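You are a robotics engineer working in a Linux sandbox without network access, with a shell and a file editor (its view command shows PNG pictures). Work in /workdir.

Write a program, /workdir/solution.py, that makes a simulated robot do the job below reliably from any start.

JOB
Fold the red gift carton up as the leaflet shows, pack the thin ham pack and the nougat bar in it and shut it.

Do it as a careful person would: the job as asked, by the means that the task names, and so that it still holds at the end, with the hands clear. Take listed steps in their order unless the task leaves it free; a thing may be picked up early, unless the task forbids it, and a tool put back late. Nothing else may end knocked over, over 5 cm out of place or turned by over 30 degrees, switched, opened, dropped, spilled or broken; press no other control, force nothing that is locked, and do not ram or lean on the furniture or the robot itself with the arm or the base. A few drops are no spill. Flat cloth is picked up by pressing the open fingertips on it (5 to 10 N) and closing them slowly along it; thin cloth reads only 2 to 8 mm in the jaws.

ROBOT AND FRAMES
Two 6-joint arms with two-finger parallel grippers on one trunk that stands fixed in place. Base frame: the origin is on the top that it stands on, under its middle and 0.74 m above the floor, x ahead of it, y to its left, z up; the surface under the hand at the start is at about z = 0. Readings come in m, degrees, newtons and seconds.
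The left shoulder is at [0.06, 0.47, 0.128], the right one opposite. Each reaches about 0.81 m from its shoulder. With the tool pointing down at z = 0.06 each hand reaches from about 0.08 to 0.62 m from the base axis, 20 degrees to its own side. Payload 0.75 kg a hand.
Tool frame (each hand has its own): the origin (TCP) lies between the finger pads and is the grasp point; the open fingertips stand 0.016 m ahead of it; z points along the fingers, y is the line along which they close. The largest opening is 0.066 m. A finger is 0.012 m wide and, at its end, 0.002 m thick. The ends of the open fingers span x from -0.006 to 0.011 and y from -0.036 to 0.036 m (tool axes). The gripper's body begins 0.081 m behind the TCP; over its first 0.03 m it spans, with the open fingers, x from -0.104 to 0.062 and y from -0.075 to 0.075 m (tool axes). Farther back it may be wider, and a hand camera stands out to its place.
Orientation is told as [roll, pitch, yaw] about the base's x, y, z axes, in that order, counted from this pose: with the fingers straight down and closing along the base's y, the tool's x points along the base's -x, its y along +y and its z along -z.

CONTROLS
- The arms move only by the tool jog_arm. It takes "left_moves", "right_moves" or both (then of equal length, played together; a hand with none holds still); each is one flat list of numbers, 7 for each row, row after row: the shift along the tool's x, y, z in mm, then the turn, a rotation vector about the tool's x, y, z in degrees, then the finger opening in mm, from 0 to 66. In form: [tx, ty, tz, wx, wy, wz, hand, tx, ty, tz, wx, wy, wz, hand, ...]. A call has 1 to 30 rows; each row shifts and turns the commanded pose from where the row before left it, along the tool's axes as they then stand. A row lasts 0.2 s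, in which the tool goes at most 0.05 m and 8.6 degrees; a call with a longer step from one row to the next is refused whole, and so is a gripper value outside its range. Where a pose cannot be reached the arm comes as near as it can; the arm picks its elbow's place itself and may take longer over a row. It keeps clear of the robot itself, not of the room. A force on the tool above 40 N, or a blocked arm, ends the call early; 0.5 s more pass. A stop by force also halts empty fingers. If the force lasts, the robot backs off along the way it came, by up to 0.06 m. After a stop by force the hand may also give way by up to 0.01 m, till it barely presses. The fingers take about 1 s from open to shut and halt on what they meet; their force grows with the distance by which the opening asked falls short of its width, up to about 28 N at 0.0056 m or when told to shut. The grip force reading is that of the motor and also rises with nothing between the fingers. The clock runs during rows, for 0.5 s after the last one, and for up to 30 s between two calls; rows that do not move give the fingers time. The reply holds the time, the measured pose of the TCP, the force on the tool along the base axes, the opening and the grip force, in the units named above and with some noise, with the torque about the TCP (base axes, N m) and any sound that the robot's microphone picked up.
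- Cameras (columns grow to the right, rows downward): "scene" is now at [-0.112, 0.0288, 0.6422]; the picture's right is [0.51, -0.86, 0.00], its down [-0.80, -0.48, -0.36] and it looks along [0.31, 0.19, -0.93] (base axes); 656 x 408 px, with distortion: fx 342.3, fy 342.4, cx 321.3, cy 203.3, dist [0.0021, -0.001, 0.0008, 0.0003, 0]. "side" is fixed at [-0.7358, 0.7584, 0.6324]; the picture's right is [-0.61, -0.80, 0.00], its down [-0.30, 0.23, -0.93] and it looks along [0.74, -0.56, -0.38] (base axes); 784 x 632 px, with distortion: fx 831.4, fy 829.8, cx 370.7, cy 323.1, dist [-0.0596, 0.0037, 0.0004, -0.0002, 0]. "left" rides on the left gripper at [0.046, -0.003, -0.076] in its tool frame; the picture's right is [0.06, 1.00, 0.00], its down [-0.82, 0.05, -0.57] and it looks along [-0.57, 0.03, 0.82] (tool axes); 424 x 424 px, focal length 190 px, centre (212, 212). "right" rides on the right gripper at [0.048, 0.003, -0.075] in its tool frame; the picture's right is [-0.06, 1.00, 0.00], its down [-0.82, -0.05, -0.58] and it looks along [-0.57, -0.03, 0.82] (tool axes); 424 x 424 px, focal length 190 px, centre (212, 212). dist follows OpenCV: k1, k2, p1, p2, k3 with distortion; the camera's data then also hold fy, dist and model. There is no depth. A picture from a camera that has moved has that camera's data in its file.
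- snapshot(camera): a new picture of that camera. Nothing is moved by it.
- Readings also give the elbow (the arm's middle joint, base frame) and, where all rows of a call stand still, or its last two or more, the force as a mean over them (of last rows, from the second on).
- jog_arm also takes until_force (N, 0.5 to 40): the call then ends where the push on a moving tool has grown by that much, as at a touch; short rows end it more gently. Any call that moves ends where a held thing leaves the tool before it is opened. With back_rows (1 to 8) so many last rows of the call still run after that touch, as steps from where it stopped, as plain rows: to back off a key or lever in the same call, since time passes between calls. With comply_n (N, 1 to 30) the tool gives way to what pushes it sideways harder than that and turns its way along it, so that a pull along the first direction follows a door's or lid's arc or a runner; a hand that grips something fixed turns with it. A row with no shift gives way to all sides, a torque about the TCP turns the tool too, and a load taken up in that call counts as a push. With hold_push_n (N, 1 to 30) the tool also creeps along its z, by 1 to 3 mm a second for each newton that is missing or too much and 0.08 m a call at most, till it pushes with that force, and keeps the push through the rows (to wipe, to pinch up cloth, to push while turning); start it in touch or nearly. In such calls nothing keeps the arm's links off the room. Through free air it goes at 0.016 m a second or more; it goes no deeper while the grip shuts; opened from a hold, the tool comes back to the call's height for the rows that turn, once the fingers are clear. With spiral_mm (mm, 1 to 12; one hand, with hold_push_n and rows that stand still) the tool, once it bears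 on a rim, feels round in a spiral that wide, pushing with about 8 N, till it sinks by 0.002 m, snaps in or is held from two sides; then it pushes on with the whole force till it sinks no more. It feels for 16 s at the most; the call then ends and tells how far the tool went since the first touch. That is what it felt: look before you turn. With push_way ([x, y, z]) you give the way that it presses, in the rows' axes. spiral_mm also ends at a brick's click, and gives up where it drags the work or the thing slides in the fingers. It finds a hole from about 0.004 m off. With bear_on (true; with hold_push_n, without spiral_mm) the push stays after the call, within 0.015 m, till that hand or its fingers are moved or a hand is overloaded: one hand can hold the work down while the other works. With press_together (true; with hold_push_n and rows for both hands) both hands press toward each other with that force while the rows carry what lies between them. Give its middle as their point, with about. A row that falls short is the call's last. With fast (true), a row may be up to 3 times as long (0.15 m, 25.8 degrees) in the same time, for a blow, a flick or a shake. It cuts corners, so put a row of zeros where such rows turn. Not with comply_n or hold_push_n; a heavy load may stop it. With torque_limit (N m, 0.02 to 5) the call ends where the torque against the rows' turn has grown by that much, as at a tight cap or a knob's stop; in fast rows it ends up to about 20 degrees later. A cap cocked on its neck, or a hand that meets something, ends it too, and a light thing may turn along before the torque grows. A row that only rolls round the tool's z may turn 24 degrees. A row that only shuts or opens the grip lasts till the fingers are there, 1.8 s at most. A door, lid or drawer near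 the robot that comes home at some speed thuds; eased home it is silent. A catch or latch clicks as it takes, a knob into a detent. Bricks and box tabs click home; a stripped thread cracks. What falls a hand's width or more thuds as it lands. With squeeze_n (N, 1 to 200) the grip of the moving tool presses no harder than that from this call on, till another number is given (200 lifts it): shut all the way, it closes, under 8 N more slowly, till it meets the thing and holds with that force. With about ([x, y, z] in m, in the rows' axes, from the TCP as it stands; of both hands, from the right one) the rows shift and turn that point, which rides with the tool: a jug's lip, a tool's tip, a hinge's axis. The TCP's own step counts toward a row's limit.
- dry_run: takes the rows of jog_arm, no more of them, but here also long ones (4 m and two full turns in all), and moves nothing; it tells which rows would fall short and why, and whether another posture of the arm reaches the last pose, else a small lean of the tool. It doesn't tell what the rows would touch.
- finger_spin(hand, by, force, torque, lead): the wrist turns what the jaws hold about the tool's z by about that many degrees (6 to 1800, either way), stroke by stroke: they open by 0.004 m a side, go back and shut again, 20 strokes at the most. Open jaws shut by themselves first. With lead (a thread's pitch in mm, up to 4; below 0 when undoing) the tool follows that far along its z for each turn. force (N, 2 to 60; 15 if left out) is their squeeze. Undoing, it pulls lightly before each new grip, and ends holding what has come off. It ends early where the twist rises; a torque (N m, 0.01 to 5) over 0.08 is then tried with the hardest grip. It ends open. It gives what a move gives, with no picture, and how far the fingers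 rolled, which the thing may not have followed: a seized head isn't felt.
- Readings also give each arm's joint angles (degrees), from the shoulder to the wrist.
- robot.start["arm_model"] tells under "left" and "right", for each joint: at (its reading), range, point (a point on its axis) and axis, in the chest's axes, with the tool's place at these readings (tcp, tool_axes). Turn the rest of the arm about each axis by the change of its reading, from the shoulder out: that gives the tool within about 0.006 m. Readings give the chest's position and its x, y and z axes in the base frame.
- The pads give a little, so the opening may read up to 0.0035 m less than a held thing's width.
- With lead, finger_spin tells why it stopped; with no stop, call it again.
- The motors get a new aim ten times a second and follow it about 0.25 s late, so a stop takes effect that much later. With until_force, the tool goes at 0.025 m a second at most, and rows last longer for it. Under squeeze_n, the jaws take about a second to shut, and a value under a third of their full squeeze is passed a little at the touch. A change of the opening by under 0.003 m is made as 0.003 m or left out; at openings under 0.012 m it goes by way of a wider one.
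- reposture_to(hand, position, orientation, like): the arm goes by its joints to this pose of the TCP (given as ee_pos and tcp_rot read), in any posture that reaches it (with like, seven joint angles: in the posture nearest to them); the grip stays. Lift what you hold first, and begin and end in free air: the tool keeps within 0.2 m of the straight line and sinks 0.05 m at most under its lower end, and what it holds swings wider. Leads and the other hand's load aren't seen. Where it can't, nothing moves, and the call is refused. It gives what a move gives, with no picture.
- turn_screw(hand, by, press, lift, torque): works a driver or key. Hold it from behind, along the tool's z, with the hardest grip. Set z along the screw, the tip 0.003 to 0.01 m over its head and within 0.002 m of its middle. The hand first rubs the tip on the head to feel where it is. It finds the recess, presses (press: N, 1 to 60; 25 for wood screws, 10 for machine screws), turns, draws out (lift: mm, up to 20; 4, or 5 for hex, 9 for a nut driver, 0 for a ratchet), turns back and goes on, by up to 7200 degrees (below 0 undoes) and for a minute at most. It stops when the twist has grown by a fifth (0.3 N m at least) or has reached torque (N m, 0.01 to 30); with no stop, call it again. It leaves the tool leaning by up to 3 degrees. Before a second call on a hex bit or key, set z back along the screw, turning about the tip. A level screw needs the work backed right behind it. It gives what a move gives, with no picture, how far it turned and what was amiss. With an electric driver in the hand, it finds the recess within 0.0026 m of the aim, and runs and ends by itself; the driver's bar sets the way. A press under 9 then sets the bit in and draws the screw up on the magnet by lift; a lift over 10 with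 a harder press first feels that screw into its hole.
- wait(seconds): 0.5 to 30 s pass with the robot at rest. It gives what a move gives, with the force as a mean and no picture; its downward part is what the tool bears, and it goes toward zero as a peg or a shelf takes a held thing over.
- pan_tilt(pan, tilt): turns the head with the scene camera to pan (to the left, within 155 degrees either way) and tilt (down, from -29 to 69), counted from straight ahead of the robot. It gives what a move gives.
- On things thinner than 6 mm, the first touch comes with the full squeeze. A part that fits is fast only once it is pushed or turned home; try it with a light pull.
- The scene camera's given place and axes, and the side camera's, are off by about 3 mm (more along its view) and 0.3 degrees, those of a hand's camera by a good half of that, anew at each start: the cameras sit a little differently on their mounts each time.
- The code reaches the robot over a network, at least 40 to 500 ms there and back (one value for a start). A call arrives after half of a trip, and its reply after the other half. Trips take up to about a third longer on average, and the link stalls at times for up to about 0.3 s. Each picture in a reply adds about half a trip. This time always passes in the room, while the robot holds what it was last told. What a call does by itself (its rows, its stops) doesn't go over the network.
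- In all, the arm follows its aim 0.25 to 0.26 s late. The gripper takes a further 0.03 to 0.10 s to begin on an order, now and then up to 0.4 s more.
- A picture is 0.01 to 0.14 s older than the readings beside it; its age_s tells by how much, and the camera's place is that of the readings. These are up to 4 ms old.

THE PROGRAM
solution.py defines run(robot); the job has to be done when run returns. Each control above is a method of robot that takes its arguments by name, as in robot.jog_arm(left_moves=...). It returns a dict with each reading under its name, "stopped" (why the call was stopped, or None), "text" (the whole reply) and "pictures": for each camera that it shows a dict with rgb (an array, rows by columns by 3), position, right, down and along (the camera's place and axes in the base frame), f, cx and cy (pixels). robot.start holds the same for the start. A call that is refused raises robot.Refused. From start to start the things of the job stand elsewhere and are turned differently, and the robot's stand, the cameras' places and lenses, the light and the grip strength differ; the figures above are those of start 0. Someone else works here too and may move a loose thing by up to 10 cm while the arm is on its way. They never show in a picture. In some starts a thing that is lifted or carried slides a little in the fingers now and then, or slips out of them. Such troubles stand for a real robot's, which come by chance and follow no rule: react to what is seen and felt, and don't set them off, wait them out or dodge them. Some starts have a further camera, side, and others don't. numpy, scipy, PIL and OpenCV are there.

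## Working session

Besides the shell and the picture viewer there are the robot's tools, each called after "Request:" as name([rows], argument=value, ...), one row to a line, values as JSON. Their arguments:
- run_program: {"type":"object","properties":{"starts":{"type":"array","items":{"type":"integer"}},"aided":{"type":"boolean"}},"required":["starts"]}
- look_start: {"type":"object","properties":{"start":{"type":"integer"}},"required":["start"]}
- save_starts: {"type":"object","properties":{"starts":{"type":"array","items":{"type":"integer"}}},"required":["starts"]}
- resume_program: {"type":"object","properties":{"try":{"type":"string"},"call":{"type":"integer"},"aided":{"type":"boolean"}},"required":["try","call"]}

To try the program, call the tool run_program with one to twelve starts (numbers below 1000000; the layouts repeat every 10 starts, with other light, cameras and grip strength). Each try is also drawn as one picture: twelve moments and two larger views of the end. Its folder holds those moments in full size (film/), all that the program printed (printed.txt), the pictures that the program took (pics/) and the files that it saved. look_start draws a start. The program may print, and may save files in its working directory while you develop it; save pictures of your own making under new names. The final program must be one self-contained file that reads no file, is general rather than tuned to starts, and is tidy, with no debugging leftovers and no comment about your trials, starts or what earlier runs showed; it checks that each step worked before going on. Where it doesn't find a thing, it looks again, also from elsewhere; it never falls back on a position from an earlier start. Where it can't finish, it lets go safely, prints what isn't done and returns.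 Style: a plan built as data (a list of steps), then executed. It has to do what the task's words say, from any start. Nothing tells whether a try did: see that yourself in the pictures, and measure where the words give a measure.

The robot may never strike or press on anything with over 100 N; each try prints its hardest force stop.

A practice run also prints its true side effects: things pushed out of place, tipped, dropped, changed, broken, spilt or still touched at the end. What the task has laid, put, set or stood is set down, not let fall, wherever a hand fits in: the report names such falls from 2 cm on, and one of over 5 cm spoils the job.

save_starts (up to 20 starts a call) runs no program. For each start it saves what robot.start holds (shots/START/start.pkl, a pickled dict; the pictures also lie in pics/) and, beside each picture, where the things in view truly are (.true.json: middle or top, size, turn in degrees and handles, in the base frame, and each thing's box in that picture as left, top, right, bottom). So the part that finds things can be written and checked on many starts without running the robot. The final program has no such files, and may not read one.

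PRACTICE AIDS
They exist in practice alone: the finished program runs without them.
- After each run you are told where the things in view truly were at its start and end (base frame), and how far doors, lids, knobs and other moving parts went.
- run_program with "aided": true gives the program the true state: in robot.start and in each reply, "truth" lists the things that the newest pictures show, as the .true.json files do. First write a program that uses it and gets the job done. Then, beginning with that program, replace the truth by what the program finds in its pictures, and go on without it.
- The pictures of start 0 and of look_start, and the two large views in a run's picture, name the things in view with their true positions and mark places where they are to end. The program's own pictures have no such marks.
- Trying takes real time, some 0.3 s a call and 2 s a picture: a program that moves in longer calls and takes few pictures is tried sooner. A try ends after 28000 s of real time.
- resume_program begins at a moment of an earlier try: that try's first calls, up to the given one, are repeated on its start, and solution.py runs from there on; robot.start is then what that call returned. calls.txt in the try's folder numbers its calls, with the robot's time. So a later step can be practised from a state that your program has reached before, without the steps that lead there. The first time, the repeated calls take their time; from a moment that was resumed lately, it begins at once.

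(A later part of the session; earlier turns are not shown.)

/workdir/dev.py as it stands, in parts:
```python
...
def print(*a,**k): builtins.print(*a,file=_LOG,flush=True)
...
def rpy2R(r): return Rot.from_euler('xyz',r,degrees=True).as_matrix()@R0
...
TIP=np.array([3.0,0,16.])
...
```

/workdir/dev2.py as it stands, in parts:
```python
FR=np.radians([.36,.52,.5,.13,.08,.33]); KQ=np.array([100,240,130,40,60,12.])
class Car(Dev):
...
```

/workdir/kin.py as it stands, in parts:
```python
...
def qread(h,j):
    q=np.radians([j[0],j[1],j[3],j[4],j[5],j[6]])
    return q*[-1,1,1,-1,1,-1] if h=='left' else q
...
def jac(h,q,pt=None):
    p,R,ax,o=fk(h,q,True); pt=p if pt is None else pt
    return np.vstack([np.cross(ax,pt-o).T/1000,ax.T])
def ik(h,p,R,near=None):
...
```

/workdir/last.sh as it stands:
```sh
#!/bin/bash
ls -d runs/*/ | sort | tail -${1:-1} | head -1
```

```bash
cd /workdir; R=$(./last.sh); cut -c1-150 $R/log.txt | sed 's/| unseen.*//'; python3 - <<'E'
from kin import *
import pickle,subprocess
from dev import rpy2R,TIP
np.set_printoptions(precision=2,suppress=True)
L=pickle.load(open(subprocess.getoutput('./last.sh')+'data.pkl','rb')); h='right'
E=[];T=[]
for c,r in L:
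    q=qread(h,r[h+'_joint angles']); p,Rm=c[h]; qc=ik(h,p-Rm@TIP,Rm,q); q=ik(h,np.array(r[h+'_ee_pos'])*1000,rpy2R(r[h+'_tcp_rot']),q)
    E.append(q-qc); T.append(jac(h,q).T@np.r_[r[h+'_wrist_force'],r[h+'_wrist_torque']])
E=np.array(E);T=np.array(T)
for j in range(6): x=np.polyfit(E[:,j],T[:,j],1); print(j,x,np.std(np.polyval(x,E[:,j])-T[:,j]).round(2),np.degrees(np.ptp(E[:,j])).round(2))
E
```

```text
press t=10.2 | l tg[25. 15.  7.] e[-2.2 -1.3 -1. ] F[ 2.4  1.  13. ]
touch right 2.8 8.3
[0, 0, -6] t=21.4 | r tg[  25.  -103.2    4.9] e[ 2.7 -1.7 -0.1] F[ 1.  -0.3 -0.8] w23.9
[0, 0, -14] t=23.1 | r tg[  25.  -103.2    4.9] e[ 2.6 -2.1 -0.2] F[-4.   2.9 10.9] w23.2
[6, 0, -14] t=24.9 | r tg[  25.  -103.2    4.9] e[ 4.3 -2.8 -0.3] F[-10.6   3.   10.1] w23.2
[-6, 0, -14] t=26.7 | r tg[  25.  -103.2    4.9] e[ 3.4 -3.2 -0. ] F[10.2 -1.5  8.3] w23.6
[0, 0, -14] t=28.4 | r tg[  25.  -103.2    4.9] e[ 3.3 -3.2 -0. ] F[0.6 1.4 7.5] w23.6
[0, 6, -14] t=30.2 | r tg[  25.  -103.2    4.9] e[ 3.4 -2.4 -0.1] F[-1.  -5.7  6.1] w24.3
[0, -6, -14] t=31.9 | r tg[  25.  -103.2    4.9] e[ 3.6 -3.  -0.3] F[-1.   7.8 10.1] w22.4
[0, 0, -20] t=33.7 | r tg[  25.  -103.2    4.9] e[ 3.6 -2.7 -0.3] F[-2.   2.5 13.9] w23.2
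[0, 0, -6] t=35.5 | r tg[  25.  -103.2    4.9] e[ 3.9 -2.5  0.6] F[ 3.8 -2.   1.1] w23.9
in t=39.8 | r tg[ 25.  -82.2   4.9] e[ 2.1 -5.  -0.1] F[ 4.9 -2.6  1.1] w23.9
push t=41.3 | r tg[ 25.  -82.2   4.9] e[3.  3.4 0.3] F[ 2.8 -7.8  2.3] w25.1
unload t=43.1 | r tg[ 25.  -82.2   4.9] e[1.3 7.8 3.9] F[ 3.8 -8.5  0.3] w25.1
2 t=44.5 | r tg[ 25.  -82.7   6.8] e[3.  8.5 1.6] F[-4.9  1.2 -1. ] w24.3
     ANG F=1 
4 t=46.2 | r tg[ 25.  -82.6   8.7] e[ 7.4 18.6  3.6] F[-4.3  2.3 -1.3] w23.9
     ANG F=1 
7 t=47.9 | r tg[ 25.  -82.4  11.6] e[ 9.4 19.7  2.8] F[-3.2  2.3 -2.2] w23.9
     ANG F=1 
in t=52.6 | r tg[ 25.  -82.2   4.9] e[ 2.7 -5.1 -0.1] F[ 3.  -3.2  2.9] w23.9
push t=54.0 | r tg[ 25.  -82.2   4.9] e[ 7.3 11.3  0.5] F[  4.6 -10.3   1.3] w25.1
unload t=55.8 | r tg[ 25.  -82.2   4.9] e[ 6.5 14.7  1.6] F[ 2.7 -7.4 -1.3] w25.1
2 t=57.2 | r tg[ 25.  -82.7   6.8] e[ 9.  27.   5.8] F[-3.6  2.3 -0.6] w23.9
     ANG Ro=1 
4 t=58.9 | r tg[ 25.  -82.6   8.7] e[10.8 28.7  5.8] F[-4.7  2.7 -0.6] w23.9
     ANG Ro=1 
7 t=60.6 | r tg[ 25.  -82.4  11.6] e[13.4 29.8  4.2] F[-4.8  3.  -1. ] w23.9
     ANG Ro=1 
in t=65.5 | r tg[ 25.  -82.2   4.9] e[ 3.6 -3.1 -0.2] F[ 3.8 -3.   1.7] w23.9
push t=66.9 | r tg[ 25.  -82.2   4.9] e[ 9.9 18.4  1.2] F[ 3.2 -9.2  0.5] w25.1
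unload t=68.6 | r tg[ 25.  -82.2   4.9] e[14.2 39.9  7.1] F[ 0.5 -0.6 -1. ] w23.9
2 t=70.0 | r tg[ 25.  -82.7   6.8] e[13.5 38.1  8.9] F[-3.1  3.4 -1.9] w23.9
     ANG Ro=1 
4 t=71.8 | r tg[ 25.  -82.6   8.7] e[14.7 37.6  7.9] F[-4.   3.1 -1.5] w23.9
     ANG Ro=1 
7 t=73.5 | r tg[ 25.  -82.4  11.6] e[15.2 36.9  6.3] F[-3.7  2.1 -1.7] w23.9
     ANG Ro=1 
0 [108.62  -0.07] 0.19 2.74
1 [249.69  -0.8 ] 0.97 1.71
2 [261.63   1.07] 0.63 1.54
3 [53.15  0.59] 0.13 2.67
4 [103.65  -0.06] 0.33 2.48
5 [-0.56  0.02] 0.05 0.46
```

```bash
cd /workdir; sed -i 's/KQ=np.array(\[100,240,130,40,60,12.\])/KQ=np.array([108,250,255,53,104,25.])/' dev2.py
python3 - <<'E'
import cv2,glob,numpy as np
def crop(f): return cv2.resize(cv2.imread(f)[120:220,170:290],None,fx=4,fy=4,interpolation=cv2.INTER_CUBIC)
a=sorted(glob.glob('runs/013_start0/pics/*right.png')); b=sorted(glob.glob('runs/011_start0/pics/*right.png')); c=sorted(glob.glob('runs/015_start0/pics/*right.png'))
cv2.imwrite('v/a.png',np.vstack([np.hstack([crop(a[1]),crop(a[11]),crop(c[1])]),np.hstack([crop(b[2]),crop(b[4]),crop(b[6])])]))
E
```

```text
(no output)
```

View /workdir/v/a.png

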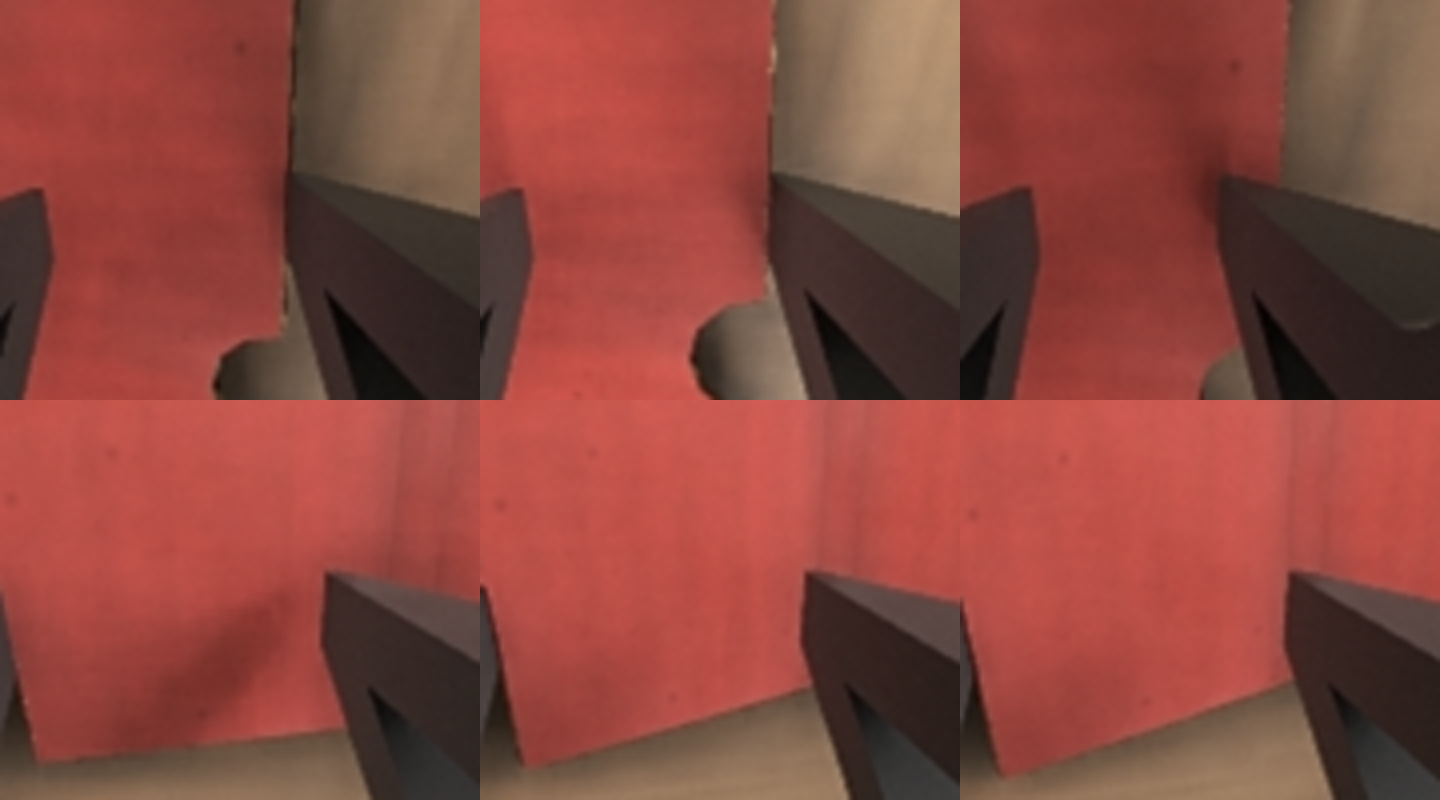

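```bash
cd /workdir; ls; cat kin.py; cat dev.py; cat dev2.py
```

```text
dev.py
dev2.py
e1.py
e2.py
e3.py
e4.py
id1.py
kin.py
last.sh
log.txt
mk.sh
mock.py
mont.py
pics
runs
shots
solution.py
start0
v
vis0.py
import numpy as np
from scipy.spatial.transform import Rotation as Rot
def Rx(a): c,s=np.cos(a),np.sin(a); return np.array([[1,0,0],[0,c,-s],[0,s,c]])
def Ry(a): c,s=np.cos(a),np.sin(a); return np.array([[c,0,s],[0,1,0],[-s,0,c]])
def Rz(a): c,s=np.cos(a),np.sin(a); return np.array([[c,-s,0],[s,c,0],[0,0,1]])
SH={'left':np.array([60,470,128.]),'right':np.array([60,-470,128.])}
FL=np.array([[0,0,1.],[0,1,0],[-1,0,0]])
LO=np.radians([-175,-104,2,-175,-105,-175]); HI=np.radians([175,70,178,175,126,175])
def qread(h,j):
    q=np.radians([j[0],j[1],j[3],j[4],j[5],j[6]])
    return q*[-1,1,1,-1,1,-1] if h=='left' else q
def fk(h,q,full=False):
    A=Rz(q[0]); B=A@Ry(q[1]); e=SH[h]+B@[60,0,300]; C=B@Ry(q[2]-np.pi/2); w=e+C@[300,0,0]
    D=C@Rx(q[3]); E=D@Ry(q[4]); F=E@Rx(q[5]); p=w+F[:,0]*199.7; R=F@FL
    if not full: return p,R
    return p,R,np.array([[0,0,1],A[:,1],A[:,1],C[:,0],D[:,1],E[:,0]]),np.array([SH[h],SH[h],e,w,w,w])
def jac(h,q,pt=None):
    p,R,ax,o=fk(h,q,True); pt=p if pt is None else pt
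    return np.vstack([np.cross(ax,pt-o).T/1000,ax.T])
def ik(h,p,R,near=None):
    F=R@FL.T; w=p-F[:,0]*199.7-SH[h]; r=np.hypot(w[0],w[1]); d=np.hypot(r,w[2]); L1=np.hypot(60,300); a0=np.arctan2(60,300)
    c=(d*d-L1*L1-300**2)/(2*L1*300)
    if abs(c)>1: return None
    b=np.arccos(c); q1=np.arctan2(r,w[2])-np.arctan2(300*np.sin(b),L1+300*np.cos(b))-a0; q2=b+a0; q0=np.arctan2(w[1],w[0])
    M=(Rz(q0)@Ry(q1+q2-np.pi/2)).T@F; out=[]
    for s in (1,-1):
        out.append(np.array([q0,q1,q2,np.arctan2(s*M[1,0],-s*M[2,0]),s*np.arccos(np.clip(M[0,0],-1,1)),np.arctan2(s*M[0,1],s*M[0,2])]))
    return out[0] if near is None else min(out,key=lambda q:np.abs(q-near).sum())
import numpy as np, cv2, pickle, json, time, builtins
_LOG=open('log.txt','w')
def print(*a,**k): builtins.print(*a,file=_LOG,flush=True)
from scipy.spatial.transform import Rotation as Rot
np.set_printoptions(precision=1,suppress=True,linewidth=200)
R0=np.diag([-1.,1,-1])
def rpy2R(r): return Rot.from_euler('xyz',r,degrees=True).as_matrix()@R0
def R2rpy(R): return Rot.from_matrix(R@R0).as_euler('xyz',degrees=True)
def rv(v): return Rot.from_rotvec(np.radians(np.asarray(v,float))).as_matrix()
def logR(R): return np.degrees(Rot.from_matrix(R).as_rotvec())
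def unit(v): v=np.asarray(v,float); return v/np.linalg.norm(v)
def frame(z,y=None,x=None):
    z=unit(z)
    if y is not None:
        y=unit(np.asarray(y,float)-z*np.dot(y,z)); x=np.cross(y,z)
    else:
        x=unit(np.asarray(x,float)-z*np.dot(x,z)); y=np.cross(z,x)
    return np.column_stack([x,y,z])
TIP=np.array([3.0,0,16.])
SHORT={'front wall':'F','back wall':'B','lid':'lid','tuck flap':'tuck'}
for s in ('left','right'):
    for n,k in (('front ear','fe'),('back ear','be'),('outer wall','o'),('wall top','t'),('inner wall','i'),('lid wing','w')): SHORT[s+' '+n]=s[0].upper()+k
class Dev:
    "mm and degrees; poses are of the fingertip centre (TCP + TIP)"
    verb=True
    def __init__(s,robot):
        s.r=robot; s.last=robot.start; s.cmd={}; s.open={}; s.log=[]; s.T={}
        for h in ('left','right'):
            s.cmd[h]=s.meas(h); s.open[h]=66. if s.last[h+'_gripper_width']>0.06 else (0. if s.last[h+'_gripper_width']<0.01 else 1000*s.last[h+'_gripper_width'])
        s.take(robot.start)
    def take(s,r):
        if 'left_ee_pos' in r: s.last=r
        tr=r.get('truth')
        if tr:
            if isinstance(tr,dict): tr=tr.get('things',tr)
            for t in tr: s.T[t['name'].replace('red gift carton ','')]=t
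        return r
    def meas(s,h):
        R=rpy2R(s.last[h+'_tcp_rot']); return np.array(s.last[h+'_ee_pos'])*1000+R@TIP,R
    def force(s,h): return np.array(s.last[h+'_wrist_force'])
    def show(s,tag,hs=('left','right')):
        o=f"{tag} t={s.last['time_s']}"
        for h in hs:
            p,R=s.meas(h); pc,Rc=s.cmd[h]
            o+=f" | {h[0]} p{p} e{p-pc} r{logR(R@Rc.T)} F{s.force(h)} w{1000*s.last[h+'_gripper_width']:.1f}"
        if s.last.get('stopped'): o+=' STOP '+str(s.last['stopped'])
        snd=[l for l in s.last['text'].split('\n') if not l.startswith(('left_','right_','chest','head','time_s')) and 'joints allow' not in l and 'stops so far' not in l]
        print(o,*snd)
    def snap(s,*cams):
        out={}
        for c in cams:
            r=s.take(s.r.snapshot(camera=c)); out[c]=r['pictures'][c]
        return out
    def angles(s,tag='',cams=('scene',)):
        old=s.T; s.T={}
        p=s.snap(*cams)
        c=s.T.get('red gift carton')
        print('   ',tag,'ANG',' '.join(f"{SHORT[n]}={s.T[n]['now']:.0f}" for n in SHORT if n in s.T and abs(s.T[n]['now'])>0.5),'| unseen',','.join(SHORT[n] for n in SHORT if n not in s.T) if s.verb else '','|',c and (c['centre'],c['yaw'],c['tilt']))
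        s.T={**old,**s.T}
        return p
    def carton(s):
        c=s.T['red gift carton']; return np.array([c['centre'][0]*1000,c['centre'][1]*1000,0.]),rv([0,0,c['yaw']])
    def repo(s,h,p,R,**k):
        p=np.asarray(p,float)
        s.take(s.r.reposture_to(hand=h,position=list((p-R@TIP)/1000),orientation=list(R2rpy(R)),**k)); s.cmd[h]=(p,R)
    def path(s,h,way,step,turn):
        p0,Ra=s.cmd[h]; o0=s.open[h]; out=[]
        for w in way:
            p1=p0 if w[0] is None else np.asarray(w[0],float); Rb=Ra if len(w)<2 or w[1] is None else w[1]
            o1=o0 if len(w)<3 or w[2] is None else w[2]
            d=logR(Ra.T@Rb); n=max(1,int(np.ceil(max(np.linalg.norm(p1-p0)/step,np.linalg.norm(d)/turn)-1e-6)))
            if len(w)>3: n=w[3]
            for i in range(1,n+1): out.append((p0+(p1-p0)*i/n,Ra@rv(d*i/n),o0+(o1-o0)*i/n if len(w)>3 else o1))
            p0,Ra,o0=p1,Rb,o1
        return out
    def go(s,left=None,right=None,step=35,turn=8,**k):
        P={h:s.path(h,w,step,turn) for h,w in (('left',left),('right',right)) if w}
        n=max(len(v) for v in P.values())
        for v in P.values(): v+=[v[-1]]*(n-len(v))
        for a in range(0,n,30):
            args={}
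            for h,v in P.items():
                p,R=s.cmd[h]; rows=[]
                for p1,R1,o in v[a:a+30]:
                    rows+=[*(R.T@((p1-R1@TIP)-(p-R@TIP))),*logR(R.T@R1),o]; p,R=p1,R1
                args[h+'_moves']=[round(float(x),3) for x in rows]; s.cmd[h]=(p,R); s.open[h]=o
            r=s.take(s.r.jog_arm(**args,**k))
            if 'commanded pose is now the measured' in r['text']:
                for h in P: s.cmd[h]=s.meas(h)
            s.log.append(({h:s.cmd[h] for h in s.cmd},{a:b for a,b in r.items() if a not in('pictures','truth')}))
            if r['stopped']: break
        return r
def save(o,n):
    pickle.dump(o,open(n,'wb'))

def tool(az,tilt,roll=0):
    "fingers lean by tilt toward azimuth az; roll 0: camera side (+x) underneath/behind"
    return rv([0,0,az])@rv([0,-tilt,0])@R0@rv([0,0,roll])
FR=np.radians([.36,.52,.5,.13,.08,.33]); KQ=np.array([108,250,255,53,104,25.])
class Car(Dev):
    "targets in the carton frame, true poses of the fingertip"
    DP={'left':np.array([1,7.5,2.]),'right':np.array([2,2,2.])}
    DR={'left':rv([.3,2.3,-2.7]),'right':rv([.8,.7,-1.3])}
    def __init__(s,robot):
        super().__init__(robot); s.tg={}
        if 'red gift carton' not in s.T: s.snap('scene')
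        s.sync(); s.sag={h:np.radians([0,.7,.5,0,.1,0]) for h in s.cmd}; s.dir={h:np.zeros(6) for h in s.cmd}; s.qt={h:s.q(h) for h in s.cmd}
        s.F={h:np.zeros(3) for h in s.cmd}
        for h in s.cmd: s.tg[h]=s.pose(h)
    def sync(s):
        old={h:(s.c+s.Rc@p,s.Rc@R) for h,(p,R) in s.tg.items()}
        s.c,s.Rc=s.carton()
        T=s.T
        for h,(p,R) in old.items(): s.tg[h]=(s.Rc.T@(p-s.c),s.Rc.T@R)
    def q(s,h): return ik(h,np.array(s.last[h+'_ee_pos'])*1000,rpy2R(s.last[h+'_tcp_rot']),qread(h,s.last[h+'_joint angles']))
    def w(s,h,p,R): return s.c+s.Rc@np.asarray(p,float)-s.DP[h],s.DR[h].T@s.Rc@R
    def pose(s,h):
        p,R=s.meas(h); return s.Rc.T@(p+s.DP[h]-s.c),s.Rc.T@s.DR[h]@R
    def at(s,h): return s.pose(h)[0]
    def resync(s):
        "after a resume: make the commanded pose known"
        for h in s.cmd:
            p,R=s.meas(h); q=s.q(h)-s.sag[h]; p,R=fk(h,q); s.repo(h,p+R@TIP,R,like=list(s.last[h+'_joint angles']))
    def plan(s,h,way,step,turn):
        p0,Ra=s.tg[h]; o0=s.open[h]; F0=s.F[h]; out=[]; q=s.qt[h]; dr=s.dir[h]
        for w in way:
            w=w if isinstance(w,dict) else dict(zip(('p','R','o','n','F'),w))
            p1=p0 if w.get('p') is None else np.asarray(w['p'],float); Rb=Ra if w.get('R') is None else w['R']; o1=o0 if w.get('o') is None else w['o']; F1=F0 if w.get('F') is None else np.asarray(w['F'],float)
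            d=logR(Ra.T@Rb); n=w.get('n') or max(1,int(np.ceil(max(np.linalg.norm(p1-p0)/step,np.linalg.norm(d)/turn)-1e-6)))
            for i in range(1,n+1):
                pw,Rw=s.w(h,p0+(p1-p0)*i/n,Ra@rv(d*i/n)); q1=ik(h,pw-Rw@TIP,Rw,q)
                if q1 is None or (q1<LO+.03).any() or (q1>HI-.03).any() or np.abs(q1-q).max()>.7: raise RuntimeError(f'unreachable {h} {p1} {None if q1 is None else np.degrees(q1)} from {np.degrees(q)}')
                dr=np.clip(dr+(q1-q)/np.radians(.08),-1,1); q=q1
                tau=jac(h,q,pw)[:3].T@(s.Rc@(F0+(F1-F0)*i/n))
                p,R=fk(h,q-s.sag[h]+FR*dr+tau/KQ); out.append((p+R@TIP,R,o0+(o1-o0)*i/n if w.get('n') else o1,1))
            p0,Ra,o0,F0=p1,Rb,o1,F1
        s.tg[h]=(p0,Ra); s.qt[h]=q; s.dir[h]=dr; s.F[h]=F0
        return out
    def mv(s,left=None,right=None,fix=0,tag=None,step=28,turn=6,**k):
        A={h:s.plan(h,w,step,turn) for h,w in (('left',left),('right',right)) if w}
        r=s.go(**A,**k)
        for i in range(fix):
            B={}
            for h in A:
                if np.any(s.F[h]) or np.linalg.norm(s.tg[h][0]-s.at(h))<1.0: continue
                e=s.qt[h]-s.q(h); nd=np.where(np.abs(e)>np.radians(.07),np.sign(e),s.dir[h])
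                s.sag[h]=s.sag[h]-e*np.where(np.abs(e)>np.radians(.07),1,0); s.dir[h]=nd
                B[h]=s.plan(h,[{}],step,turn)
            if not B: break
            r=s.go(**B)
        if tag: s.rep(tag,list(A))
        return r
    def rep(s,tag,hs=('left','right')):
        o=f"{tag} t={s.last['time_s']}"
        for h in hs: o+=f" | {h[0]} tg{s.tg[h][0]} e{s.at(h)-s.tg[h][0]} F{s.Rc.T@s.force(h)}"+(f" w{1000*s.last[h+'_gripper_width']:.1f}" if s.open[h]>0 or s.last[h+'_gripper_width']>0.0005 else '')
        print(o,*[l for l in s.last['text'].split('\n') if not l.startswith(('left_','right_','chest','head','time_s')) and 'joints allow' not in l and 'stops so' not in l])
def low(p,R,o):
    "waypoint that puts the inner tip edge of the lower finger at p"
    y=R[:,1]*(1 if R[2,1]<0 else -1)
    return dict(p=np.asarray(p,float)-y*o/2,R=R,o=o)
def touch(d,h,xy,R,o,z=9,fn=low):
    d.mv(**{h:[fn([*xy,z+8],R,o)]},fix=2)
    F0=None
    while True:
        d.mv(**{h:[fn([*xy,z],R,o)]})
        e=d.at(h)[2]-d.tg[h][0][2]; f=d.force(h)[2]
        if (e>2.5 and f>4) or z<-10: break
        z-=1.5
    print('touch',h,round(z+e,1),f); return z+e
```

```bash
cd /workdir; cat e4.py; cat mock.py; cat vis0.py; cat mk.sh last.sh mont.py; ls runs; ls start0/pics; cat shots/0/pics/000_scene.true.json | head -150
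```

```text
def run(robot):
    d=Car(robot); d.take(robot.pan_tilt(pan=0,tilt=58)); d.verb=False
    L=tool(0,50); o=24; X=25
    def RR(lean,pitch=0): return rv([lean,0,0])@tool(180,pitch)
    d.mv(left=[([X-60,15,120],L,0)],right=[([80,-110,100],RR(15),o)])
    d.mv(left=[([X,15,20],)],fix=2)
    d.mv(left=[([X,15,7],),dict(F=[0,0,-10],n=3)],tag='press')
    R=RR(10)
    z0=touch(d,'right',(X,-115),R,o,z=6); n0=len(d.log)
    for F in ([0,0,-6],[0,0,-14],[6,0,-14],[-6,0,-14],[0,0,-14],[0,6,-14],[0,-6,-14],[0,0,-20],[0,0,-6]):
        d.mv(right=[dict(low([X,-115,z0],R,o),F=F,n=3),dict(n=2)],tag=str(F))
    save(d.log[n0:],'data.pkl')
    def P(a,r=53,f=0,lean=10):
        R=RR(lean+max(0,min(a,60))*.3)
        a=np.radians(a); return dict(low([X,-43.5-r*np.cos(a),z0+r*np.sin(a)],R,o),F=[0,f*np.cos(a),-f*np.sin(a)])
    for push in (8,12,15):
        d.mv(right=[dict(F=[0,0,0]),low([X,-104,15],R,o)])
        d.mv(right=[low([X,-103,z0],R,o),dict(F=[0,0,-3],n=2)])
        d.mv(right=[low([X,-94,z0],R,o)],step=2,tag='in')
        d.mv(right=[dict(F=[0,push,-5],n=3)],tag='push')
        d.mv(right=[dict(F=[0,push,0],n=5)],tag='unload')
        for a in (2,4,7,11,15):
            d.mv(right=[dict(P(a,51,push),n=3)],tag=str(a)); d.angles('',('right',))
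            if a>5 and d.T['front wall']['now']<2: break
        if d.T['front wall']['now']>8: break
    else: return
    for a0 in (15,30):
        d.mv(right=[P(a,51,push) for a in range(a0+3,a0+16,3)],tag=str(a0+15)); d.angles('',('right',))
    d.mv(right=[dict(P(52,50),n=4)],step=4,tag='52'); d.angles('',('right',))
    if d.T['front wall']['now']<20: return
    for top in (60,90,110,130):
        d.mv(right=[P(a,46) for a in range(55,top+1,5)],tag=f'at {top}'); d.angles('held',('right',))
        d.mv(right=[P(a,46) for a in range(top,20,-10)]); d.angles('released',('right',))
        if top in (90,130): d.take(robot.wait(seconds=20)); d.angles('waited',('right','side'))
"kinematic stand-in: python3 mock.py [start]  (checks solution.py for errors and reach)"
import sys,pickle,json,runpy,os,numpy as np
from kin import *
R0=np.diag([-1.,1,-1])
class Refused(Exception): pass
class Mock:
    Refused=Refused
    def __init__(s,n):
        s.start=pickle.load(open(f'/workdir/shots/{n}/start.pkl','rb')); T={}
        for c in ('scene','left','right','side'):
            for t in json.load(open(f'/workdir/shots/{n}/pics/000_{c}.true.json'))['things']: T[t['name']]=t
        s.start['truth']=list(T.values()); s.t=0; s.n=0
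        s.q={h:qread(h,s.start[h+'_joint angles'])-np.radians([0,.7,.5,0,.1,0]) for h in SH}; s.o={h:66. for h in SH}
    def rep(s):
        s.n+=1; r=dict(stopped=None,text='',pictures={},time_s=round(s.t,1))
        for h in SH:
            q=s.q[h]+np.radians([0,.7,.5,0,.1,0]); p,R=fk(h,q); tip=p+R[:,2]*16; p[2]+=max(0,-tip[2]); r[h+'_ee_pos']=list(p/1000); r[h+'_tcp_rot']=list(Rot.from_matrix(R@R0).as_euler('xyz',degrees=True))
            r[h+'_wrist_force']=[0,0,max(0,-tip[2])*2];r[h+'_wrist_torque']=[0,0,0];r[h+'_gripper_width']=s.o[h]/1000;r[h+'_gripper_force']=0
            r[h+'_joint angles']=list(np.insert(np.degrees(q*([-1,1,1,-1,1,-1] if h=='left' else 1)),2,0))
        return r
    def jog_arm(s,left_moves=None,right_moves=None,**k):
        for h,m in (('left',left_moves),('right',right_moves)):
            if m is None: continue
            m=np.reshape(m,(-1,7)); assert len(m)<=30
            for row in m:
                assert np.linalg.norm(row[:3])<=50 and np.linalg.norm(row[3:6])<=8.6 and 0<=row[6]<=66,(h,row)
                p,R=fk(h,s.q[h]); q=ik(h,p+R@row[:3],R@Rot.from_rotvec(np.radians(row[3:6])).as_matrix(),s.q[h])
                assert q is not None and (q>=LO).all() and (q<=HI).all(),(h,q)
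                s.q[h]=q; s.o[h]=row[6]
        s.t+=.7+.2*len(left_moves or right_moves)/7; return s.rep()
    def reposture_to(s,hand,position,orientation,like=None):
        q=ik(hand,np.array(position)*1000,Rot.from_euler('xyz',orientation,degrees=True).as_matrix()@R0,None if like is None else qread(hand,like))
        assert q is not None; s.q[hand]=q; return s.rep()
    def snapshot(s,camera): return dict(s.rep(),pictures={camera:s.start['pictures'][camera]},truth=s.start['truth'])
    def pan_tilt(s,**k): return s.rep()
    def wait(s,**k): return s.rep()
    def dry_run(s,**k): return s.rep()
if __name__=='__main__':
    os.makedirs('/tmp/mock',exist_ok=True); os.chdir('/tmp/mock')
    m=Mock(int(sys.argv[1]) if len(sys.argv)>1 else 0)
    try: runpy.run_path('/workdir/solution.py')['run'](m); print('mock ok',m.n,'calls',round(m.t),'s')
    except Exception as e:
        import traceback; tb=traceback.extract_tb(e.__traceback__); print('MOCK FAIL',[(f.name,f.line[:100]) for f in tb[1:3]],repr(e))
import numpy as np, cv2, pickle, json
def project(cam,P):
    d=np.asarray(P,float)-cam['position']*1000
    z=d@cam['along']; x=d@cam['right']/z; y=d@cam['down']/z
    if 'dist' in cam:
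        k1,k2,p1,p2,k3=cam['dist']; r=x*x+y*y; g=1+r*(k1+r*(k2+r*k3))
        x,y=x*g+2*p1*x*y+p2*(r+2*x*x),y*g+p1*(r+2*y*y)+2*p2*x*y
    return np.stack([cam['cx']+cam['f']*x,cam['cy']+cam.get('fy',cam['f'])*y],-1)
def rect(cam,c,yaw,res=0.5,z=3,xr=(-220,220),yr=(-120,250)):
    X,Y=np.meshgrid(np.arange(xr[0],xr[1],res),np.arange(yr[1],yr[0],-res)); a=np.radians(yaw)
    P=np.stack([c[0]+X*np.cos(a)-Y*np.sin(a),c[1]+X*np.sin(a)+Y*np.cos(a),0*X+z],-1)
    uv=project(cam,P).astype(np.float32)
    return cv2.remap(cam['rgb'],uv[...,0],uv[...,1],cv2.INTER_CUBIC)
from scipy.spatial.transform import Rotation as Rot
from scipy.optimize import least_squares
from scipy.ndimage import map_coordinates
HALF=[(10,-96.3),(82,-96.3),(98,-94),(122,-80),(122.5,-52),(118,-47),None,(124,-45),(139,-45),None,(141,-41),(146,-41),(197,-38),(197,-10),None,(197,10),(197,38),(146,41),(141,41),None,(139,45),(124,45),None,(118,47),(122.5,52),(122,80),(98,94),(86,96),None,(85,101),(100,113),(112,128),(118,140),(118,160),(76,174),None,(70,183),(69,210),(63,223),(55,227),(0,227)]
def outline(step=4):
    P=[];N=[]
    for a,b in zip(HALF,HALF[1:]):
        if a is None or b is None: continue
        a=np.array(a,float);b=np.array(b,float);L=np.linalg.norm(b-a);n=max(1,int(L/step));t=(b-a)/L
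        for i in range(n):
            p=a+(b-a)*(i+.5)/n
            for s in (1,-1): P.append([s*p[0],p[1],3.]);N.append([s*t[1],-t[0],0])
    return np.array(P),np.array(N)
def redness(rgb):
    f=cv2.GaussianBlur(rgb.astype(np.float32),(0,0),0.7)
    return (f[...,0]-f[...,1])/(f[...,0]+f[...,1]+10)
def moved(cam,x,pivot):
    D=Rot.from_rotvec(np.radians(x[3:])).as_matrix(); c=dict(cam)
    c['position']=(D@(cam['position']*1000-pivot)+pivot+x[:3])/1000
    for k in ('right','down','along'): c[k]=D@cam[k]
    return c
def fitcam(cam,c,Rc,pivot,x0=None,ranges=(25,15,8,4,3,3)):
    P,N=outline(); P=P@Rc.T+c; N=N@Rc.T; r=redness(cam['rgb']); x=np.zeros(6) if x0 is None else x0
    H,W=r.shape
    for rg in ranges:
        cm=moved(cam,x,pivot); uv=project(cm,P); T=np.cross([0,0,1],N)
        t=project(cm,P+T)-uv; n=np.stack([t[:,1],-t[:,0]],1); n/=np.linalg.norm(n,axis=1)[:,None]; n*=np.sign(np.sum(n*(project(cm,P+N)-uv),1))[:,None]
        s=np.arange(-rg-3,rg+3.1,0.5); Q=uv[:,None]+n[:,None]*s[None,:,None]
        v=map_coordinates(r,[Q[...,1],Q[...,0]],order=1,cval=np.nan)
        a,b=v[:,:-8],v[:,8:]; g=np.where((a>0.3)&(b>0.06)&(b<0.3),a-b,0); g=np.nan_to_num(g)
        k=(g*np.exp(-(s[4:-4]/rg/1.5)**2)).argmax(1); ok=(g[np.arange(len(k)),k]>0.12)&((P-cm['position']*1000)@cm['along']>20)
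        q=[]
        for i in np.where(ok)[0]:
            w=v[i,k[i]:k[i]+9]; f=np.clip((w-w[-1])/(w[0]-w[-1]),0,1); q.append(uv[i]+n[i]*(s[k[i]]+(f.sum()-.5)*.5))
        q=np.array(q)
        fun=lambda x: np.r_[np.sum((project(moved(cam,x,pivot),P[ok])-q)*n[ok],1),x[:3]/20,x[3:]/6]
        x=least_squares(fun,x,loss='cauchy',f_scale=max(0.7,rg/5)).x
    return x,np.median(np.abs(fun(x))),ok.sum(),project(moved(cam,x,pivot),P),ok,q
#!/bin/bash
cat "$@" > solution.py
#!/bin/bash
ls -d runs/*/ | sort | tail -${1:-1} | head -1
import cv2,sys,numpy as np
def mont(files,out,cols=3,scale=1.0,labels=True):
    ims=[cv2.imread(f) for f in files]
    ims=[cv2.resize(i,None,fx=scale,fy=scale,interpolation=cv2.INTER_CUBIC if scale>1 else cv2.INTER_AREA) for i in ims]
    h=max(i.shape[0] for i in ims); w=max(i.shape[1] for i in ims)
    rows=(len(ims)+cols-1)//cols
    M=np.zeros((rows*h,cols*w,3),np.uint8)
    for k,i in enumerate(ims):
        if labels: cv2.putText(i,'/'.join(files[k].split('/')[-3:]).replace('pics/','').replace('.png',''),(4,14),0,0.45,(0,255,255),1)
        M[k//cols*h:k//cols*h+i.shape[0],k%cols*w:k%cols*w+i.shape[1]]=i
    cv2.imwrite(out,M)
if __name__=='__main__':
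    mont(sys.argv[4:],sys.argv[1],int(sys.argv[2]),float(sys.argv[3]))
002_start0
003_start0
004_start0
005_start0
006_start0
007_start0
008_start0
009_start0
010_start0
011_start0
012_start0
013_start0
014_start0
015_start0
000_left.json
000_left.png
000_right.json
000_right.png
000_scene.json
000_scene.png
000_side.json
000_side.png
{"time_s": 0.0, "things": [{"name": "red gift carton", "centre": [0.316, 0.006, 0.002], "size": [0.171, 0.087, 0.003], "yaw": -80.0, "tilt": 0, "foot_top_z": [0.0, 0.003], "box": [388, 126, 477, 186]}, {"name": "thin ham pack", "centre": [0.217, 0.285, 0.009], "size": [0.11, 0.038, 0.017], "yaw": -9.0, "tilt": 0, "foot_top_z": [0.0, 0.017], "box": [273, 107, 317, 152]}, {"name": "red gift carton inside", "top": [0.32, 0.006, 0.003], "size": [0.127, 0.06], "yaw": -80.0}, {"name": "nougat bar", "centre": [0.104, -0.055, 0.008], "size": [0.115, 0.034, 0.016], "yaw": 67.0, "tilt": 0, "foot_top_z": [0.0, 0.016], "box": [389, 224, 446, 285]}, {"name": "red gift carton right outer wall", "centre": [0.336, -0.105, 0.002], "moves": "turns", "axis": [-0.98, -0.18, 0.0], "pivot": [0.331, -0.079, 0.002], "now": -0.0, "shut_open": [90.0, 0.0], "box": [468, 151, 503, 195]}, {"name": "red gift carton right wall top", "centre": [0.341, -0.135, 0.002], "moves": "turns", "axis": [-0.98, -0.18, 0.0], "pivot": [0.341, -0.131, 0.002], "now": -0.0, "shut_open": [90.0, 0.0], "box": [496, 160, 505, 194]}, {"name": "red gift carton right inner wall", "centre": [0.346, -0.163, 0.002], "handles": [[0.35, -0.181, 0.002]], "moves": "turns", "axis": [-0.98, -0.18, 0.0], "pivot": [0.342, -0.138, 0.002], "now": -0.0, "shut_open": [90.0, 0.0], "box": [498, 161, 530, 202]}, {"name": "red gift carton right back ear", "centre": [0.401, -0.082, 0.002], "handles": [[0.4, -0.095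, 0.002]], "moves": "turns", "axis": [-0.98, -0.18, 0.0], "pivot": [0.4, -0.063, 0.002], "now": 0.0, "shut_open": [90.0, 0.0], "box": [476, 131, 497, 154]}, {"name": "red gift carton right front ear", "centre": [0.267, -0.106, 0.002], "handles": [[0.272, -0.118, 0.002]], "moves": "turns", "axis": [-0.98, -0.18, 0.0], "pivot": [0.261, -0.088, 0.002], "now": -0.0, "shut_open": [90.0, 0.0], "box": [462, 187, 486, 209]}, {"name": "red gift carton back wall", "centre": [0.385, 0.018, 0.002], "moves": "turns", "axis": [0.18, -0.98, 0.0], "pivot": [0.359, 0.013, 0.002], "now": -0.0, "shut_open": [90.0, 0.0], "box": [400, 107, 481, 150]}, {"name": "red gift carton front wall", "centre": [0.247, -0.007, 0.002], "moves": "turns", "axis": [-0.18, 0.98, 0.0], "pivot": [0.273, -0.002, 0.002], "now": 0.0, "shut_open": [90.0, 0.0], "box": [381, 160, 468, 208]}, {"name": "gift box leaflet", "centre": [0.626, 0.24, 0.133], "size": [0.42, 0.193, 0.265], "yaw": -75.0, "tilt": 0, "foot_top_z": [0.0, 0.265], "box": [307, -7, 509, 67]}, {"name": "red gift carton right lid wing", "centre": [0.469, -0.062, 0.002], "handles": [[0.48, -0.077, 0.002]], "moves": "turns", "axis": [-0.98, -0.18, 0.0], "pivot": [0.464, -0.043, 0.002], "now": 0.0, "shut_open": [90.0, 0.0], "box": [477, 102, 502, 129]}, {"name": "red gift carton lid", "centre": [0.452, 0.03, 0.002], "moves": "turns", "axis": [0.18, -0.98, 0.0], "pivot": [0.411, 0.023, 0.002], "now": -0.0, "shut_open": [90.0, 0.0], "box": [410, 80, 484, 129]}, {"name": "red gift carton left inner wall", "centre": [0.286, 0.174, 0.002], "handles": [[0.282, 0.192, 0.002]], "moves": "turns", "axis": [0.98, 0.18, 0.0], "pivot": [0.29, 0.149, 0.002], "now": -0.0, "shut_open": [90.0, 0.0], "box": [339, 113, 372, 150]}, {"name": "red gift carton left lid wing",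 "centre": [0.435, 0.122, 0.002], "handles": [[0.441, 0.14, 0.002]], "moves": "turns", "axis": [0.98, 0.18, 0.0], "pivot": [0.437, 0.103, 0.002], "now": 0.0, "shut_open": [90.0, 0.0], "box": [396, 83, 419, 108]}]}
```

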